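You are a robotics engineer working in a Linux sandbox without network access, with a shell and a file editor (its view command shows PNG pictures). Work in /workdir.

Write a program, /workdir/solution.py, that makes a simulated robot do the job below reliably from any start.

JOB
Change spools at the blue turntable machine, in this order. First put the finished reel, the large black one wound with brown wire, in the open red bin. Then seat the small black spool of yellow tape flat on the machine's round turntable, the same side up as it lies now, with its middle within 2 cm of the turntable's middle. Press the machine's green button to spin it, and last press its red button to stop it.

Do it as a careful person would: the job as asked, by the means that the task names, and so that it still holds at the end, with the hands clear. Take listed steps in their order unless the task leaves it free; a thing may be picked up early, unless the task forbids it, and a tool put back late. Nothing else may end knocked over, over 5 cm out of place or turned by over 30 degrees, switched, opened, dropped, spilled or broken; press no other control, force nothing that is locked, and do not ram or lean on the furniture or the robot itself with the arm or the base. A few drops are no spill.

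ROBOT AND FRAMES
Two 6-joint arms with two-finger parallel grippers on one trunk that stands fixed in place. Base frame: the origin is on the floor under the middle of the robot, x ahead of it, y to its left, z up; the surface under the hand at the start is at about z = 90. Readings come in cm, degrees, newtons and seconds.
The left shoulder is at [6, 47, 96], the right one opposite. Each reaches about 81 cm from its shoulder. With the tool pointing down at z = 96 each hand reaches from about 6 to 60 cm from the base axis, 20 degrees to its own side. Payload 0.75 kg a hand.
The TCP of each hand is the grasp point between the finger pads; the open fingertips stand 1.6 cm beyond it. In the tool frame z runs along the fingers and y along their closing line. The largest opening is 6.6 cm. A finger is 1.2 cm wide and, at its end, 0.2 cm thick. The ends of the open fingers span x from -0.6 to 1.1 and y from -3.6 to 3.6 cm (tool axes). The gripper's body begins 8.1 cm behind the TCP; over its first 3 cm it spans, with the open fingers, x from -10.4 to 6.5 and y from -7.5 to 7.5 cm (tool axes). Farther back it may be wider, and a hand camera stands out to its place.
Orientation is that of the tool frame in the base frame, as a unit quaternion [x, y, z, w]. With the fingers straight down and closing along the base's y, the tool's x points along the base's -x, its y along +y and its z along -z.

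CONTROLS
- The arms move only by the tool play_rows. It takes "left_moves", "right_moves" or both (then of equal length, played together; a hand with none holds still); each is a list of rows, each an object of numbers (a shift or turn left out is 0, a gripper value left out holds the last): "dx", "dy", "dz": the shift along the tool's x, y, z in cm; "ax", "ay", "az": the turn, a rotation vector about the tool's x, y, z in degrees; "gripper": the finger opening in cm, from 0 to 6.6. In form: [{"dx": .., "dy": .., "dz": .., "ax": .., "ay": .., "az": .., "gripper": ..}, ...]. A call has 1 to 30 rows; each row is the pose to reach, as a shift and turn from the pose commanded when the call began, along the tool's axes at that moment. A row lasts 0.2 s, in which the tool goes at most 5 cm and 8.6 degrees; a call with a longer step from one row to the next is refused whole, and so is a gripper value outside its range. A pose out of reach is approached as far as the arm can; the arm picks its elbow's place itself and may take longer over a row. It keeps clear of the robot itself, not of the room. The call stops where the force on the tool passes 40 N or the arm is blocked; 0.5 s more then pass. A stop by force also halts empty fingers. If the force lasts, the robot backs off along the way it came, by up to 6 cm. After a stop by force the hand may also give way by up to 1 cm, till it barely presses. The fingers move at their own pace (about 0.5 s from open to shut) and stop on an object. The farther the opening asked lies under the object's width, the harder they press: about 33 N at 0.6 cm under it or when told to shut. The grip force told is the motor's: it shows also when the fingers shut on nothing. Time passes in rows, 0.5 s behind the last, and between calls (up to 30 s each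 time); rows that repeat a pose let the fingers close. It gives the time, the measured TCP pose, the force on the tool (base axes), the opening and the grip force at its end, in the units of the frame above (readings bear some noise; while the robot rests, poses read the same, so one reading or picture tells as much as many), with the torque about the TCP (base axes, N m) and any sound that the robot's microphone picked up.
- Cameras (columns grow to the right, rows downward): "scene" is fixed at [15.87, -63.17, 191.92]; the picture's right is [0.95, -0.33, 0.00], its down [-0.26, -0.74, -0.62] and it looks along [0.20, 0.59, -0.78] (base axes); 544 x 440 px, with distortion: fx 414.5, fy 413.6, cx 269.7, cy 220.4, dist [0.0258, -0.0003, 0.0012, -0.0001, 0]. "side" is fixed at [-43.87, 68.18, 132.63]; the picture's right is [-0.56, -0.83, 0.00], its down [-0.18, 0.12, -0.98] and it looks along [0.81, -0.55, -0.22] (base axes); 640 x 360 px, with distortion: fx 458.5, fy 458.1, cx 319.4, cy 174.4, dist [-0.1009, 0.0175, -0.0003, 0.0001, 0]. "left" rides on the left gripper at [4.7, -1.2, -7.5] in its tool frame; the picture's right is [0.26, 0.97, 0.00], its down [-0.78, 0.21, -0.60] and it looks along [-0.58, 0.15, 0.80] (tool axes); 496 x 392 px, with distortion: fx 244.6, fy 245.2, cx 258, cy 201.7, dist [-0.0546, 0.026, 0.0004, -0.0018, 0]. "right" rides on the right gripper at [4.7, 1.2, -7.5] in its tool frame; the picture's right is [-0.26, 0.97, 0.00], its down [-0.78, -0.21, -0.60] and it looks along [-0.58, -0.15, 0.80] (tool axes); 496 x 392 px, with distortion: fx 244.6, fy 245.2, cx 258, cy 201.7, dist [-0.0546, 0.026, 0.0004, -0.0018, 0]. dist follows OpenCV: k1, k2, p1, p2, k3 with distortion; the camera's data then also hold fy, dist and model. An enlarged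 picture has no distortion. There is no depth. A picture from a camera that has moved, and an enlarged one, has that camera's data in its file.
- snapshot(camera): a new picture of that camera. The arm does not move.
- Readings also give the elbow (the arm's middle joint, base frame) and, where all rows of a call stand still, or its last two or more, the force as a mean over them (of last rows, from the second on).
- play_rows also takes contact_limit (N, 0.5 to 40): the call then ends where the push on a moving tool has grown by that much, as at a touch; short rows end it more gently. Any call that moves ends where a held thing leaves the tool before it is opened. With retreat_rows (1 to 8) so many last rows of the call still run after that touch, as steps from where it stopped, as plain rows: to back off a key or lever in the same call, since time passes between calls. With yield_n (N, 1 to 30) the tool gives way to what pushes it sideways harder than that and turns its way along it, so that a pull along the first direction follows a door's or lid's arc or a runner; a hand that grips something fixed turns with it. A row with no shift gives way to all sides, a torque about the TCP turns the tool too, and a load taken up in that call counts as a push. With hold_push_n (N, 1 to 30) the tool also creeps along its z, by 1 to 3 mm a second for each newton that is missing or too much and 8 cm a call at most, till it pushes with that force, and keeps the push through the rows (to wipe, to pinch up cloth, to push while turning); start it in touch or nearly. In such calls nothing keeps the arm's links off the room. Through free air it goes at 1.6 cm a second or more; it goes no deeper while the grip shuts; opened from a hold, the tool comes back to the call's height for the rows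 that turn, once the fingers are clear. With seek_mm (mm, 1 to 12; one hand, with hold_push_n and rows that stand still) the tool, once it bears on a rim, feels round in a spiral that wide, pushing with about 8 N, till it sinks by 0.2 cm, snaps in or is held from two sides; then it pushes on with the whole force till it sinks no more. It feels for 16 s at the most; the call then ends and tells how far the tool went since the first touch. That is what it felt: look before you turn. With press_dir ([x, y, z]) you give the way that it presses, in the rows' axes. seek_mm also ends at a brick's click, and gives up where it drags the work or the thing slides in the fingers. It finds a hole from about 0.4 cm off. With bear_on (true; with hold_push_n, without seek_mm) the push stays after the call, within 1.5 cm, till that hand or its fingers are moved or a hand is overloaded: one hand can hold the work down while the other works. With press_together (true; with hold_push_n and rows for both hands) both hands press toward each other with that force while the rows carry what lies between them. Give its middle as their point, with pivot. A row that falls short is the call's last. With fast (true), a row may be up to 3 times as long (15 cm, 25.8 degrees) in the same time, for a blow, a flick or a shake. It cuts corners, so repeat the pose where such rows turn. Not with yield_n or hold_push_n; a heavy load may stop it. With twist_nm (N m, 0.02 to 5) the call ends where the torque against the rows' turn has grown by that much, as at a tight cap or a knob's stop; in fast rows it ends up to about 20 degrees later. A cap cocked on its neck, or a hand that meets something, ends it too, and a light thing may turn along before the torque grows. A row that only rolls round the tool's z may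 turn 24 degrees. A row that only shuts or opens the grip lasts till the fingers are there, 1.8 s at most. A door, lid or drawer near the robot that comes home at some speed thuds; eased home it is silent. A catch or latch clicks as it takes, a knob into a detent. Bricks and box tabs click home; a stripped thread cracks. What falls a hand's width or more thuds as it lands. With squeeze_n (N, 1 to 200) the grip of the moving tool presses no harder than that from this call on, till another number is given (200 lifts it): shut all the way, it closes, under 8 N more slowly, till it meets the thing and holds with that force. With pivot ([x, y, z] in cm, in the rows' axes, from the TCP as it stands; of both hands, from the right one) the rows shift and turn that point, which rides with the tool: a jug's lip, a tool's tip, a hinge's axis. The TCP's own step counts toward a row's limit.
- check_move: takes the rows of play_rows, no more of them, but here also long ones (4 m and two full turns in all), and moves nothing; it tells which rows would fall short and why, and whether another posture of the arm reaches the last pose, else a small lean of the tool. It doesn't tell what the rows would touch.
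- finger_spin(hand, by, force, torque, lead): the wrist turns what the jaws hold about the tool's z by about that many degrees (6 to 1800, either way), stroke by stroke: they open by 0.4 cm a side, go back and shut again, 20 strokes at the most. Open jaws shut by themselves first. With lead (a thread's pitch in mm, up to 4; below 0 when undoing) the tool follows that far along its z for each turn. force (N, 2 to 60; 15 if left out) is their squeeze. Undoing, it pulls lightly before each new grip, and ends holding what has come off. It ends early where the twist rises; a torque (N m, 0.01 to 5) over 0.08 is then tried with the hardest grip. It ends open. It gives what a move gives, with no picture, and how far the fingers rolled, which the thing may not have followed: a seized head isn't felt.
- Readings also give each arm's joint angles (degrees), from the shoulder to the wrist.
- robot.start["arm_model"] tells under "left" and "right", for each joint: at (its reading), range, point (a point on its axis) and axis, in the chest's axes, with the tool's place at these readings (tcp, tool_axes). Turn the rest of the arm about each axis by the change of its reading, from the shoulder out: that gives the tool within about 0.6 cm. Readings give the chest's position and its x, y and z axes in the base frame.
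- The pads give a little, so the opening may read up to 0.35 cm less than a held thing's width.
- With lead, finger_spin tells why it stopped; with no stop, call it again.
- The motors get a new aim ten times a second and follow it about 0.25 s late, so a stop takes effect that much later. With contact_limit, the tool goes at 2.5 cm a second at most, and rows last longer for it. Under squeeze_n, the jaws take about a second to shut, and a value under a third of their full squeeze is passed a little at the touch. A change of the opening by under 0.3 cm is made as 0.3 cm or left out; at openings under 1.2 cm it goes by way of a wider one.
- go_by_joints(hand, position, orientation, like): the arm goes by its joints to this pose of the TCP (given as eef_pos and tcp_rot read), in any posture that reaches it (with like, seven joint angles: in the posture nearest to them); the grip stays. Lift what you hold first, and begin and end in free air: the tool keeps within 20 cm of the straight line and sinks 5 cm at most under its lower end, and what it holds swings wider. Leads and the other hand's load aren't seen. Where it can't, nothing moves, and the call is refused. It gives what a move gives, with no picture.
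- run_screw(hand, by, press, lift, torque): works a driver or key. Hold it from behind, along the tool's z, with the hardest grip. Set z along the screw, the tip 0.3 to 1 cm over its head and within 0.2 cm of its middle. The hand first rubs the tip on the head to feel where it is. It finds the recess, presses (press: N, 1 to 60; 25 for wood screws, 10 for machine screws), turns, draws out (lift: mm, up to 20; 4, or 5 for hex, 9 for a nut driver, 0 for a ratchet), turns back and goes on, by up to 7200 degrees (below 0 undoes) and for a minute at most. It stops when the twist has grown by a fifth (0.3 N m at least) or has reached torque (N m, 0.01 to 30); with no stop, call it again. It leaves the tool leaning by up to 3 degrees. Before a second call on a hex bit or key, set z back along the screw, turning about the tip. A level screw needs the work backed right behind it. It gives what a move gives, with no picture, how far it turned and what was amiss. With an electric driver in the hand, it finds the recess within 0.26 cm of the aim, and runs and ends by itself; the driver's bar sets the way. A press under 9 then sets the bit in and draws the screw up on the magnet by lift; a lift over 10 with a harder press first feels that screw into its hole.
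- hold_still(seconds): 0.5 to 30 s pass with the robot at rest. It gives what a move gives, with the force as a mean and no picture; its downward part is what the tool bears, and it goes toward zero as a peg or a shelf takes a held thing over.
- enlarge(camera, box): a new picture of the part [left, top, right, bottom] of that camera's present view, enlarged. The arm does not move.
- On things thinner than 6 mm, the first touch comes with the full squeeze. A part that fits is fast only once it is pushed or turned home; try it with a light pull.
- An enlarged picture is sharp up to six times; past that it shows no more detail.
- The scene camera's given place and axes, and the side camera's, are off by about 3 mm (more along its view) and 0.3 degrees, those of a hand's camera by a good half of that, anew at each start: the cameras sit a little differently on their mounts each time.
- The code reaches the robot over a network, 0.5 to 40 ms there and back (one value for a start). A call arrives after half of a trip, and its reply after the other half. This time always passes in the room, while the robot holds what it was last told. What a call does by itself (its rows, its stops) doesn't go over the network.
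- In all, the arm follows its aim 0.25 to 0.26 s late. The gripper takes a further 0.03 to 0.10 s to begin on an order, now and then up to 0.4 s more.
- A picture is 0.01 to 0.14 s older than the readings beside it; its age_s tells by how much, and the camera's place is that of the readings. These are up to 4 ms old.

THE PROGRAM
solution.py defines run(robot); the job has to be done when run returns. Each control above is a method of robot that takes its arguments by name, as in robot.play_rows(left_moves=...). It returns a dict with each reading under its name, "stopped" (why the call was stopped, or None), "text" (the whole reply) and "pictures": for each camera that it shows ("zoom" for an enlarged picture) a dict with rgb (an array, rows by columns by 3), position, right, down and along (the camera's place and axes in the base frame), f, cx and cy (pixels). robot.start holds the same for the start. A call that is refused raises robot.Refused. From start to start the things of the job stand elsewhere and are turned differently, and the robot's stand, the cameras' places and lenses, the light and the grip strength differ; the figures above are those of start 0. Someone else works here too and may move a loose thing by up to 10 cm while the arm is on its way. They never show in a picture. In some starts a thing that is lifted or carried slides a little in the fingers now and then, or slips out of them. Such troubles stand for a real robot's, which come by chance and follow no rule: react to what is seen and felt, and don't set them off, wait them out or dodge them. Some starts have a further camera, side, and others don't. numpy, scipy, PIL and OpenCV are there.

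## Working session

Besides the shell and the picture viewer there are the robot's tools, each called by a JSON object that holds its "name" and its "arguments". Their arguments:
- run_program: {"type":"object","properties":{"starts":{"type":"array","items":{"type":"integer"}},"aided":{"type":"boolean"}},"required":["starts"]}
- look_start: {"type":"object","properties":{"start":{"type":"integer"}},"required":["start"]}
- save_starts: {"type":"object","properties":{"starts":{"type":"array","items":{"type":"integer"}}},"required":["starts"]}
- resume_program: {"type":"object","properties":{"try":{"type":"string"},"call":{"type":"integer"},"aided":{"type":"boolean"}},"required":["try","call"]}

Start 0 reads:
time: 0.0
left_eef_pos: [25.89, 13.22, 117.29]
left_tcp_rot: [0.0, 1.0, 0.004, -0.003]
left_ft_force: [0.7, -1.6, 0.2]
left_torque: [0.05, 0.03, 0.03]
left_gripper_width: 6.6
left_finger_force: 0.1
left_joint angles: [59.5, 13.0, 0.0, 50.6, 0.1, 117.0, 59.4]
left_elbow: [12.41, 36.2, 123.89]
right_eef_pos: [30.06, -46.97, 115.79]
right_tcp_rot: [0.001, 1.0, 0.0, -0.004]
right_ft_force: [0.0, -0.3, 0.5]
right_torque: [0.02, 0.02, -0.05]
right_gripper_width: 6.6
right_finger_force: 0.2
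right_joint angles: [0.0, -19.2, 0.0, 90.7, 0.0, 108.9, 0.1]
right_elbow: [1.8, -46.98, 126.3]
chest position: [0.01, 0.0, 96.01]
chest axes: [[1.0, 0.0, 0.0], [0.0, 1.0, 0.0], [0.0, 0.0, 1.0]]
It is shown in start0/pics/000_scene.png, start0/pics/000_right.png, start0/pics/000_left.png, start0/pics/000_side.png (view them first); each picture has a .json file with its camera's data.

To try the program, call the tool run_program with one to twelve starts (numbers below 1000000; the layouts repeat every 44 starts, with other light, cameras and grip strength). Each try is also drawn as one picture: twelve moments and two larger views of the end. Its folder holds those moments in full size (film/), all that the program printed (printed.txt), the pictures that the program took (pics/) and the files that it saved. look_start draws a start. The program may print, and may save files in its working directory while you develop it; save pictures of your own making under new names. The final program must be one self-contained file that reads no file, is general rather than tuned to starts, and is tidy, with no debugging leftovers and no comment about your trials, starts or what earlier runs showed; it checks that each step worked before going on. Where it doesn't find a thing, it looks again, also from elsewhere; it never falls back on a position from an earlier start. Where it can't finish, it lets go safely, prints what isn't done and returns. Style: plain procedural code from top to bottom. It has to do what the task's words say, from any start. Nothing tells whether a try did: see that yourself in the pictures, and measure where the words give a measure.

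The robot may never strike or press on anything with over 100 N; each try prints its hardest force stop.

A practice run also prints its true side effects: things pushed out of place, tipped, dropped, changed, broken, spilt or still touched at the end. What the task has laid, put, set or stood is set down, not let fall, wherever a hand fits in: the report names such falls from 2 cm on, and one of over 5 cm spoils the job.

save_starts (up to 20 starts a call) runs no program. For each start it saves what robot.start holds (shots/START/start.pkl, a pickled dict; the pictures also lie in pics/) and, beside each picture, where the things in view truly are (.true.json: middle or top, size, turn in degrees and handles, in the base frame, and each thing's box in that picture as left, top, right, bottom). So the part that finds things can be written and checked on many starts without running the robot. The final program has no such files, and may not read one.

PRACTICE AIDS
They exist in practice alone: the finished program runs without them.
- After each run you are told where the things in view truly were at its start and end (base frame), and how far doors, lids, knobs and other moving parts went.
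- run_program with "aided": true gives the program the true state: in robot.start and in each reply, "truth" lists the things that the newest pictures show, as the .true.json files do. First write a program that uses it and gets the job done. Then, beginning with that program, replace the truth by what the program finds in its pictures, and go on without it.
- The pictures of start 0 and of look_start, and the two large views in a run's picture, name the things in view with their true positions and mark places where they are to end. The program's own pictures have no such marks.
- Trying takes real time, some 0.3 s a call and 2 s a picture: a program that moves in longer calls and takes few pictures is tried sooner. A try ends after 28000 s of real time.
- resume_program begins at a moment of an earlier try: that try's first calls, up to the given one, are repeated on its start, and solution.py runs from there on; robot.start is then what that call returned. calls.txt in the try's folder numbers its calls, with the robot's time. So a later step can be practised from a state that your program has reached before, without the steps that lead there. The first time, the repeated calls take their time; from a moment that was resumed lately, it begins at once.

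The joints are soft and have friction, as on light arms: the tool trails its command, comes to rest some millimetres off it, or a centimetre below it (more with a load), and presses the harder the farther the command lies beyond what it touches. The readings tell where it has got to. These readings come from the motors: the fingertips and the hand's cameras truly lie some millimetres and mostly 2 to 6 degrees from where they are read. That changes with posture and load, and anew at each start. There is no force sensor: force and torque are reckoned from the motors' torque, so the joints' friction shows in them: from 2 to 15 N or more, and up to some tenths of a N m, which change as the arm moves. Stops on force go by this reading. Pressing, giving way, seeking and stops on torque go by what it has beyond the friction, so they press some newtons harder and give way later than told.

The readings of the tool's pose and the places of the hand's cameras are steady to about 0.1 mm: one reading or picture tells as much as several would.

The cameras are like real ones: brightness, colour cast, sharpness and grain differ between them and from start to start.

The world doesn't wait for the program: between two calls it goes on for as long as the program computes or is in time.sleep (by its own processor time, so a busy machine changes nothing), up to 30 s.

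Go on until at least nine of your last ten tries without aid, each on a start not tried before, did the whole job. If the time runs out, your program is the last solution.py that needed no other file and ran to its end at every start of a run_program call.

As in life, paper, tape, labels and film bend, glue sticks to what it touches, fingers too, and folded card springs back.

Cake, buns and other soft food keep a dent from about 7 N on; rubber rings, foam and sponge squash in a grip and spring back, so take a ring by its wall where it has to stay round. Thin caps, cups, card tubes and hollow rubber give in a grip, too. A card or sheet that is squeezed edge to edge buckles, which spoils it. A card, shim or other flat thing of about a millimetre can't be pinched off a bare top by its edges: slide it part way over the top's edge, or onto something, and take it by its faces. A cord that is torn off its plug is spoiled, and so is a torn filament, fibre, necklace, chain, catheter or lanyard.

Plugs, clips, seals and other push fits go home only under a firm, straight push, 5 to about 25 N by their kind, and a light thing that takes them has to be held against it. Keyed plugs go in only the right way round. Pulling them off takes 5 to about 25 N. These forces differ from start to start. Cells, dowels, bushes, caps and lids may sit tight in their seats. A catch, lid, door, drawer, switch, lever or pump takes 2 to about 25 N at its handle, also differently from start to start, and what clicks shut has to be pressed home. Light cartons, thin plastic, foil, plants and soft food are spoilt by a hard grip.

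```bash
cd /workdir; ls -laR . | head -50; cat start0/pics/*.json; nproc; free -g; python3 -c "import cv2, scipy, numpy; print(cv2.__version__, scipy.__version__, numpy.__version__)"
```

```text
.:
total 16
drwxr-xr-x  4 agent agent 4096 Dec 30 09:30 .
drwxr-xr-x 22 root  root  4096 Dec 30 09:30 ..
drwxr-xr-x  2 agent agent 4096 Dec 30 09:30 pics
drwxr-xr-x  3 agent agent 4096 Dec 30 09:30 start0

./pics:
total 8
drwxr-xr-x 2 agent agent 4096 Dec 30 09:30 .
drwxr-xr-x 4 agent agent 4096 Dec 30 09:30 ..

./start0:
total 12
drwxr-xr-x 3 agent agent 4096 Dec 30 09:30 .
drwxr-xr-x 4 agent agent 4096 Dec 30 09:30 ..
drwxr-xr-x 2 agent agent 4096 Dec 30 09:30 pics

./start0/pics:
total 1264
drwxr-xr-x 2 agent agent   4096 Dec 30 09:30 .
drwxr-xr-x 3 agent agent   4096 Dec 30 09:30 ..
-rw-r--r-- 1 agent agent    274 Jan  1  1970 000_left.json
-rw-r--r-- 1 agent agent 270366 Jan  1  1970 000_left.png
-rw-r--r-- 1 agent agent    276 Jan  1  1970 000_right.json
-rw-r--r-- 1 agent agent 277260 Jan  1  1970 000_right.png
-rw-r--r-- 1 agent agent    276 Jan  1  1970 000_scene.json
-rw-r--r-- 1 agent agent 356258 Jan  1  1970 000_scene.png
-rw-r--r-- 1 agent agent    274 Jan  1  1970 000_side.json
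-rw-r--r-- 1 agent agent 358422 Jan  1  1970 000_side.png
{"position": [21.21, 11.96, 124.72], "right": [-0.2559, 0.9667, 0.0082], "down": [0.7781, 0.2009, 0.5951], "along": [0.5736, 0.1587, -0.8036], "f": 244.6, "cx": 258.0, "cy": 201.7, "fy": 245.2, "dist": [-0.0546, 0.026, 0.0004, -0.0018, 0], "model": "radial", "age_s": 0.018}{"position": [25.39, -45.72, 123.44], "right": [0.2568, 0.9665, -0.0019], "down": [0.7793, -0.2058, 0.5919], "along": [0.5716, -0.1535, -0.806], "f": 244.6, "cx": 258.0, "cy": 201.7, "fy": 245.2, "dist": [-0.0546, 0.026, 0.0004, -0.0018, 0], "model": "radial", "age_s": 0.034}{"position": [15.87, -63.17, 191.92], "right": [0.9453, -0.3263, 0.0], "down": [-0.2558, -0.7412, -0.6207], "along": [0.2025, 0.5867, -0.7841], "f": 414.5, "cx": 269.7, "cy": 220.4, "fy": 413.6, "dist": [0.0258, -0.0003, 0.0012, -0.0001, 0], "model": "radial", "age_s": 0.097}{"position": [-43.87, 68.18, 132.63], "right": [-0.5593, -0.829, 0.0], "down": [-0.184, 0.1241, -0.9751], "along": [0.8083, -0.5453, -0.222], "f": 458.5, "cx": 319.4, "cy": 174.4, "fy": 458.1, "dist": [-0.1009, 0.0175, -0.0003, 0.0001, 0], "model": "radial", "age_s": 0.077}2
               total        used        free      shared  buff/cache   available
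Mem:               3           0           3           0           0           3
Swap:              0           0           0
4.12.0 1.16.1 2.3.5
```

View /workdir/start0/pics/000_scene.png

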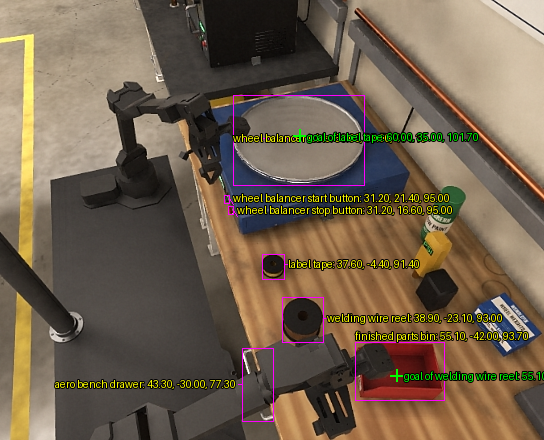

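View /workdir/start0/pics/000_right.png

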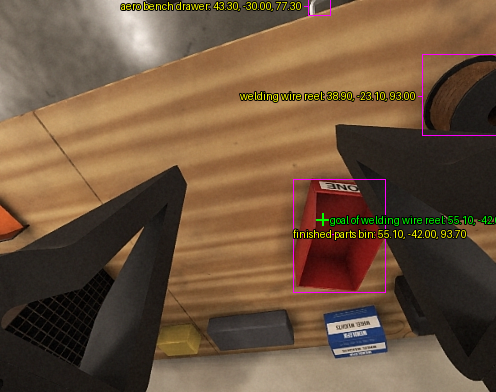

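View /workdir/start0/pics/000_left.png

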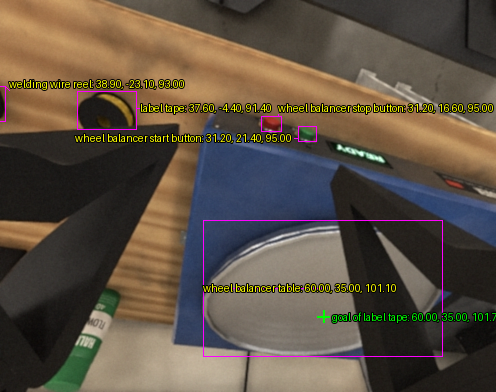

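View /workdir/start0/pics/000_side.png

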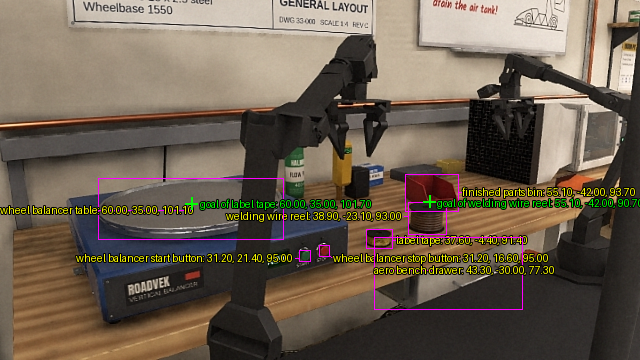

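{"name": "save_starts", "arguments": {"starts": [0,1,2,3,4,5,6,7,8,9,10,11,12,13,14,15,16,17,18,19]}}

```text
shots/0: start.pkl, pics/000_scene.true.json, pics/000_right.true.json, pics/000_left.true.json, pics/000_side.true.json
shots/1: start.pkl, pics/000_scene.true.json, pics/000_right.true.json, pics/000_left.true.json, pics/000_side.true.json
shots/2: start.pkl, pics/000_scene.true.json, pics/000_right.true.json, pics/000_left.true.json, pics/000_side.true.json
shots/3: start.pkl, pics/000_scene.true.json, pics/000_right.true.json, pics/000_left.true.json, pics/000_side.true.json
shots/4: start.pkl, pics/000_scene.true.json, pics/000_right.true.json, pics/000_left.true.json, pics/000_side.true.json
shots/5: start.pkl, pics/000_scene.true.json, pics/000_right.true.json, pics/000_left.true.json, pics/000_side.true.json
shots/6: start.pkl, pics/000_scene.true.json, pics/000_right.true.json, pics/000_left.true.json, pics/000_side.true.json
shots/7: start.pkl, pics/000_scene.true.json, pics/000_right.true.json, pics/000_left.true.json, pics/000_side.true.json
shots/8: start.pkl, pics/000_scene.true.json, pics/000_right.true.json, pics/000_left.true.json, pics/000_side.true.json
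shots/9: start.pkl, pics/000_scene.true.json, pics/000_right.true.json, pics/000_left.true.json, pics/000_side.true.json
shots/10: start.pkl, pics/000_scene.true.json, pics/000_right.true.json, pics/000_left.true.json, pics/000_side.true.json
shots/11: start.pkl, pics/000_scene.true.json, pics/000_right.true.json, pics/000_left.true.json, pics/000_side.true.json
shots/12: start.pkl, pics/000_scene.true.json, pics/000_right.true.json, pics/000_left.true.json, pics/000_side.true.json
shots/13: start.pkl, pics/000_scene.true.json, pics/000_right.true.json, pics/000_left.true.json, pics/000_side.true.json
shots/14: start.pkl, pics/000_scene.true.json, pics/000_right.true.json, pics/000_left.true.json, pics/000_side.true.json
shots/15: start.pkl, pics/000_scene.true.json, pics/000_right.true.json, pics/000_left.true.json, pics/000_side.true.json
shots/16: start.pkl, pics/000_scene.true.json, pics/000_right.true.json, pics/000_left.true.json, pics/000_side.true.json
shots/17: start.pkl, pics/000_scene.true.json, pics/000_right.true.json, pics/000_left.true.json, pics/000_side.true.json
shots/18: start.pkl, pics/000_scene.true.json, pics/000_right.true.json, pics/000_left.true.json, pics/000_side.true.json
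shots/19: start.pkl, pics/000_scene.true.json, pics/000_right.true.json, pics/000_left.true.json, pics/000_side.true.json
```

```bash
cd /workdir; ls shots shots/0 shots/0/pics; for c in scene left right side; do echo $c; cat shots/0/pics/000_$c.true.json; echo; done; python3 -c "
import pickle
d=pickle.load(open('shots/0/start.pkl','rb'))
for k,v in d.items():
    if k=='pictures':
        for kk,vv in v.items(): print(kk,{a:(b if a!='rgb' else b.shape) for a,b in vv.items()})
    else: print(k,repr(v))
"
```

```text
shots:
0
1
10
11
12
13
14
15
16
17
18
19
2
3
4
5
6
7
8
9

shots/0:
pics
start.pkl

shots/0/pics:
000_left.json
000_left.png
000_left.true.json
000_right.json
000_right.png
000_right.true.json
000_scene.json
000_scene.png
000_scene.true.json
000_side.json
000_side.png
000_side.true.json
scene
{"time_s": 0.0, "things": [{"name": "welding wire reel", "centre": [38.9, -23.1, 93.0], "size": [10.0, 9.8, 6.0], "yaw": -127.0, "tilt": 0, "foot_top_z": [90.0, 96.0], "box": [282, 297, 323, 342]}, {"name": "finished parts bin", "centre": [55.1, -42.0, 93.7], "size": [10.5, 17.0, 7.5], "yaw": -110.0, "tilt": 0, "foot_top_z": [90.0, 97.5], "box": [355, 342, 444, 400]}, {"name": "label tape", "centre": [37.6, -4.4, 91.4], "size": [6.4, 6.2, 2.8], "yaw": -126.0, "tilt": 0, "foot_top_z": [90.0, 92.8], "box": [262, 254, 284, 279]}, {"name": "wheel balancer table top", "top": [60.0, 35.0, 101.7], "size": [41.4, 41.4], "yaw": -90.0}, {"name": "wheel balancer start button", "centre": [31.2, 21.4, 95.0], "handles": [[30.7, 21.4, 95.0]], "moves": "slides", "axis": [1.0, 0.0, 0.0], "now": -0.0, "shut_open": [0.0, 0.4], "box": [224, 195, 229, 203]}, {"name": "wheel balancer stop button", "centre": [31.2, 16.6, 95.0], "handles": [[30.7, 16.6, 95.0]], "moves": "slides", "axis": [1.0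, 0.0, 0.0], "now": -0.0, "shut_open": [0.0, 0.4], "box": [228, 206, 233, 214]}, {"name": "wheel balancer table", "centre": [60.0, 35.0, 101.1], "moves": "turns", "axis": [0.0, 0.0, 1.0], "pivot": [60.0, 35.0, 101.0], "now": 0.0, "shut_open": [0.0, 360.0], "box": [233, 95, 364, 185]}, {"name": "aero bench drawer", "centre": [43.3, -30.0, 77.3], "handles": [[23.2, -30.0, 79.2]], "moves": "slides", "axis": [-1.0, 0.0, 0.0], "now": 0.0, "shut_open": [0.0, 35.1], "box": [242, 348, 273, 421]}]}
left
{"time_s": 0.0, "things": [{"name": "welding wire reel", "centre": [38.9, -23.1, 93.0], "size": [10.0, 9.8, 6.0], "yaw": -127.0, "tilt": 0, "foot_top_z": [90.0, 96.0], "box": [-3, 86, 5, 121]}, {"name": "finished parts bin", "centre": [55.1, -42.0, 93.7], "size": [10.5, 17.0, 7.5], "yaw": -110.0, "tilt": 0, "foot_top_z": [90.0, 97.5]}, {"name": "label tape", "centre": [37.6, -4.4, 91.4], "size": [6.4, 6.2, 2.8], "yaw": -126.0, "tilt": 0, "foot_top_z": [90.0, 92.8], "box": [77, 91, 136, 129]}, {"name": "wheel balancer table top", "top": [60.0, 35.0, 101.7], "size": [41.4, 41.4], "yaw": -90.0}, {"name": "wheel balancer start button", "centre": [31.2, 21.4, 95.0], "handles": [[30.7, 21.4, 95.0]], "moves": "slides", "axis": [1.0, 0.0, 0.0], "now": -0.0, "shut_open": [0.0, 0.4], "box": [298, 126, 316, 141]}, {"name": "wheel balancer stop button", "centre": [31.2, 16.6, 95.0], "handles": [[30.7, 16.6, 95.0]], "moves": "slides", "axis": [1.0, 0.0, 0.0], "now": -0.0, "shut_open": [0.0, 0.4], "box": [261, 116, 281, 131]}, {"name": "wheel balancer table", "centre": [60.0, 35.0, 101.1], "moves": "turns", "axis": [0.0, 0.0, 1.0], "pivot": [60.0, 35.0, 101.0], "now": 0.0, "shut_open": [0.0, 360.0], "box": [203, 220, 442, 356]}, {"name": "aero bench drawer", "centre": [43.3, -30.0, 77.3], "handles":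 [[23.2, -30.0, 79.2]], "moves": "slides", "axis": [-1.0, 0.0, 0.0], "now": 0.0, "shut_open": [0.0, 35.1]}]}
right
{"time_s": 0.0, "things": [{"name": "welding wire reel", "centre": [38.9, -23.1, 93.0], "size": [10.0, 9.8, 6.0], "yaw": -127.0, "tilt": 0, "foot_top_z": [90.0, 96.0], "box": [422, 54, 517, 135]}, {"name": "finished parts bin", "centre": [55.1, -42.0, 93.7], "size": [10.5, 17.0, 7.5], "yaw": -110.0, "tilt": 0, "foot_top_z": [90.0, 97.5], "box": [293, 179, 385, 292]}, {"name": "label tape", "centre": [37.6, -4.4, 91.4], "size": [6.4, 6.2, 2.8], "yaw": -126.0, "tilt": 0, "foot_top_z": [90.0, 92.8]}, {"name": "wheel balancer table top", "top": [60.0, 35.0, 101.7], "size": [41.4, 41.4], "yaw": -90.0}, {"name": "wheel balancer start button", "centre": [31.2, 21.4, 95.0], "handles": [[30.7, 21.4, 95.0]], "moves": "slides", "axis": [1.0, 0.0, 0.0], "now": -0.0, "shut_open": [0.0, 0.4]}, {"name": "wheel balancer stop button", "centre": [31.2, 16.6, 95.0], "handles": [[30.7, 16.6, 95.0]], "moves": "slides", "axis": [1.0, 0.0, 0.0], "now": -0.0, "shut_open": [0.0, 0.4]}, {"name": "wheel balancer table", "centre": [60.0, 35.0, 101.1], "moves": "turns", "axis": [0.0, 0.0, 1.0], "pivot": [60.0, 35.0, 101.0], "now": 0.0, "shut_open": [0.0, 360.0]}, {"name": "aero bench drawer", "centre": [43.3, -30.0, 77.3], "handles": [[23.2, -30.0, 79.2]], "moves": "slides", "axis": [-1.0, 0.0, 0.0], "now": 0.0, "shut_open": [0.0, 35.1], "box": [308, -1, 330, 15]}]}
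side
{"time_s": 0.0, "things": [{"name": "welding wire reel", "centre": [38.9, -23.1, 93.0], "size": [10.0, 9.8, 6.0], "yaw": -127.0, "tilt": 0, "foot_top_z": [90.0, 96.0], "box": [408, 202, 446, 234]}, {"name": "finished parts bin", "centre": [55.1, -42.0, 93.7], "size": [10.5, 17.0, 7.5], "yaw": -110.0, "tilt": 0, "foot_top_z": [90.0, 97.5], "box": [405, 174, 458, 211]}, {"name": "label tape", "centre": [37.6, -4.4, 91.4], "size": [6.4, 6.2, 2.8], "yaw": -126.0, "tilt": 0, "foot_top_z": [90.0, 92.8], "box": [366, 229, 392, 248]}, {"name": "wheel balancer table top", "top": [60.0, 35.0, 101.7], "size": [41.4, 41.4], "yaw": -90.0}, {"name": "wheel balancer start button", "centre": [31.2, 21.4, 95.0], "handles": [[30.7, 21.4, 95.0]], "moves": "slides", "axis": [1.0, 0.0, 0.0], "now": -0.0, "shut_open": [0.0, 0.4], "box": [299, 250, 310, 261]}, {"name": "wheel balancer stop button", "centre": [31.2, 16.6, 95.0], "handles": [[30.7, 16.6, 95.0]], "moves": "slides", "axis": [1.0, 0.0, 0.0], "now": -0.0, "shut_open": [0.0, 0.4], "box": [319, 245, 329, 256]}, {"name": "wheel balancer table", "centre": [60.0, 35.0, 101.1], "moves": "turns", "axis": [0.0, 0.0, 1.0], "pivot": [60.0, 35.0, 101.0], "now": 0.0, "shut_open": [0.0, 360.0], "box": [98, 178, 283, 239]}, {"name": "aero bench drawer", "centre": [43.3, -30.0, 77.3], "handles": [[23.2, -30.0, 79.2]], "moves": "slides", "axis": [-1.0, 0.0, 0.0], "now": 0.0, "shut_open": [0.0, 35.1], "box": [374, 237, 522, 309]}]}
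stopped None
text 'time: 0.0\nleft_eef_pos: [25.89, 13.22, 117.29]\nleft_tcp_rot: [0.0, 1.0, 0.004, -0.003]\nleft_ft_force: [0.7, -1.6, 0.2]\nleft_torque: [0.05, 0.03, 0.03]\nleft_gripper_width: 6.6\nleft_finger_force: 0.1\nleft_joint angles: [59.5, 13.0, 0.0, 50.6, 0.1, 117.0, 59.4]\nleft_elbow: [12.41, 36.2, 123.89]\nright_eef_pos: [30.06, -46.97, 115.79]\nright_tcp_rot: [0.001, 1.0, 0.0, -0.004]\nright_ft_force: [0.0, -0.3, 0.5]\nright_torque: [0.02, 0.02, -0.05]\nright_gripper_width: 6.6\nright_finger_force: 0.2\nright_joint angles: [0.0, -19.2, 0.0, 90.7, 0.0, 108.9, 0.1]\nright_elbow: [1.8, -46.98, 126.3]\nchest position: [0.01, 0.0, 96.01]\nchest axes: [[1.0, 0.0, 0.0], [0.0, 1.0, 0.0], [0.0, 0.0, 1.0]]'
time 0.0
left_eef_pos [25.89, 13.22, 117.29]
left_tcp_rot [0.0, 1.0, 0.004, -0.003]
left_ft_force [0.7, -1.6, 0.2]
left_torque [0.05, 0.03, 0.03]
left_gripper_width 6.6
left_finger_force 0.1
left_joint angles [59.5, 13.0, 0.0, 50.6, 0.1, 117.0, 59.4]
left_elbow [12.41, 36.2, 123.89]
right_eef_pos [30.06, -46.97, 115.79]
right_tcp_rot [0.001, 1.0, 0.0, -0.004]
right_ft_force [0.0, -0.3, 0.5]
right_torque [0.02, 0.02, -0.05]
right_gripper_width 6.6
right_finger_force 0.2
right_joint angles [0.0, -19.2, 0.0, 90.7, 0.0, 108.9, 0.1]
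right_elbow [1.8, -46.98, 126.3]
chest position [0.01, 0.0, 96.01]
chest axes [[1.0, 0.0, 0.0], [0.0, 1.0, 0.0], [0.0, 0.0, 1.0]]
scene {'position': array([ 15.87, -63.17, 191.92]), 'right': array([ 0.9453, -0.3263,  0.    ]), 'down': array([-0.2558, -0.7412, -0.6207]), 'along': array([ 0.2025,  0.5867, -0.7841]), 'f': 414.5, 'cx': 269.7, 'cy': 220.4, 'fy': 413.6, 'dist': array([ 0.0258, -0.0003,  0.0012, -0.0001,  0.    ]), 'model': 'radial', 'age_s': 0.097, 'rgb': (440, 544, 3)}
right {'position': array([ 25.39, -45.72, 123.44]), 'right': array([ 0.2568,  0.9665, -0.0019]), 'down': array([ 0.7793, -0.2058,  0.5919]), 'along': array([ 0.5716, -0.1535, -0.806 ]), 'f': 244.6, 'cx': 258.0, 'cy': 201.7, 'fy': 245.2, 'dist': array([-0.0546,  0.026 ,  0.0004, -0.0018,  0.    ]), 'model': 'radial', 'age_s': 0.034, 'rgb': (392, 496, 3)}
left {'position': array([ 21.21,  11.96, 124.72]), 'right': array([-0.2559,  0.9667,  0.0082]), 'down': array([0.7781, 0.2009, 0.5951]), 'along': array([ 0.5736,  0.1587, -0.8036]), 'f': 244.6, 'cx': 258.0, 'cy': 201.7, 'fy': 245.2, 'dist': array([-0.0546,  0.026 ,  0.0004, -0.0018,  0.    ]), 'model': 'radial', 'age_s': 0.018, 'rgb': (392, 496, 3)}
side {'position': array([-43.87,  68.18, 132.63]), 'right': array([-0.5593, -0.829 ,  0.    ]), 'down': array([-0.184 ,  0.1241, -0.9751]), 'along': array([ 0.8083, -0.5453, -0.222 ]), 'f': 458.5, 'cx': 319.4, 'cy': 174.4, 'fy': 458.1, 'dist': array([-1.009e-01,  1.750e-02, -3.000e-04,  1.000e-04,  0.000e+00]), 'model': 'radial', 'age_s': 0.077, 'rgb': (360, 640, 3)}
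arm_model {'left': {'at': [59.49, 12.98, 0.0, 50.57, 0.07, 117.04, 59.43], 'range': [[-175.0, 175.0], [-104.0, 70.0], [0.0, 0.0], [2.0, 178.0], [-175.0, 175.0], [-105.0, 126.0], [-175.0, 175.0]], 'point': [[6.0, 47.0, -4.8], [6.0, 47.0, 0.0], [6.0, 47.0, 0.0], [12.37, 36.2, 27.9], [21.46, 20.77, 36.8], [26.01, 13.06, 41.26], [25.94, 13.14, 30.78]], 'axis': [[0.0, 0.0, -1.0], [0.8615, 0.5078, 0.0], [0.0, 0.0, 0.0], [0.8615, 0.5078, 0.0], [-0.4546, 0.7713, -0.4454], [0.8618, 0.5073, -0.001], [0.0061, -0.0083, 0.9999]], 'slides': [False, False, False, False, False, False, False], 'tcp': [25.89, 13.22, 21.29], 'tool_axes': [[-1.0, 0.0006, 0.0053], [0.0007, 1.0, 0.0083], [-0.0053, 0.0083, -1.0]]}, 'right': {'at': [0.01, -19.2, 0.0, 90.74, 0.04, 108.93, 0.06], 'range': [[-175.0, 175.0], [-104.0, 70.0], [0.0, 0.0], [2.0, 178.0], [-175.0, 175.0], [-105.0, 126.0], [-175.0, 175.0]], 'point': [[6.0, -47.0, -4.81], [6.0, -47.0, 0.0], [6.0, -47.0, 0.0], [1.76, -47.0, 30.29], [20.73, -47.0, 36.62], [30.22, -46.99, 39.79], [30.13, -46.99, 29.31]], 'axis': [[0.0, 0.0, 1.0], [-0.0002, 1.0, 0.0], [0.0, 0.0, 0.0], [-0.0002, 1.0, 0.0], [0.9486, 0.0002, 0.3165], [-0.0004, 1.0, 0.0006], [-0.0083, 0.0006, -1.0]], 'slides': [False, False, False, False, False, False, False], 'tcp': [30.06, -46.98, 19.81], 'tool_axes': [[-1.0, 0.0015, 0.0075], [0.0015, 1.0, 0.0006], [-0.0075, 0.0006, -1.0]]}}
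```

{"name": "save_starts", "arguments": {"starts": [20,21,22,23,24,25,26,27,28,29,30,31]}}

```text
shots/20: start.pkl, pics/000_scene.true.json, pics/000_right.true.json, pics/000_left.true.json, pics/000_side.true.json
shots/21: start.pkl, pics/000_scene.true.json, pics/000_right.true.json, pics/000_left.true.json, pics/000_side.true.json
shots/22: start.pkl, pics/000_scene.true.json, pics/000_right.true.json, pics/000_left.true.json, pics/000_side.true.json
shots/23: start.pkl, pics/000_scene.true.json, pics/000_right.true.json, pics/000_left.true.json, pics/000_side.true.json
shots/24: start.pkl, pics/000_scene.true.json, pics/000_right.true.json, pics/000_left.true.json, pics/000_side.true.json
shots/25: start.pkl, pics/000_scene.true.json, pics/000_right.true.json, pics/000_left.true.json, pics/000_side.true.json
shots/26: start.pkl, pics/000_scene.true.json, pics/000_right.true.json, pics/000_left.true.json, pics/000_side.true.json
shots/27: start.pkl, pics/000_scene.true.json, pics/000_right.true.json, pics/000_left.true.json, pics/000_side.true.json
shots/28: start.pkl, pics/000_scene.true.json, pics/000_right.true.json, pics/000_left.true.json, pics/000_side.true.json
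shots/29: start.pkl, pics/000_scene.true.json, pics/000_right.true.json, pics/000_left.true.json, pics/000_side.true.json
shots/30: start.pkl, pics/000_scene.true.json, pics/000_right.true.json, pics/000_left.true.json, pics/000_side.true.json
shots/31: start.pkl, pics/000_scene.true.json, pics/000_right.true.json, pics/000_left.true.json, pics/000_side.true.json
```

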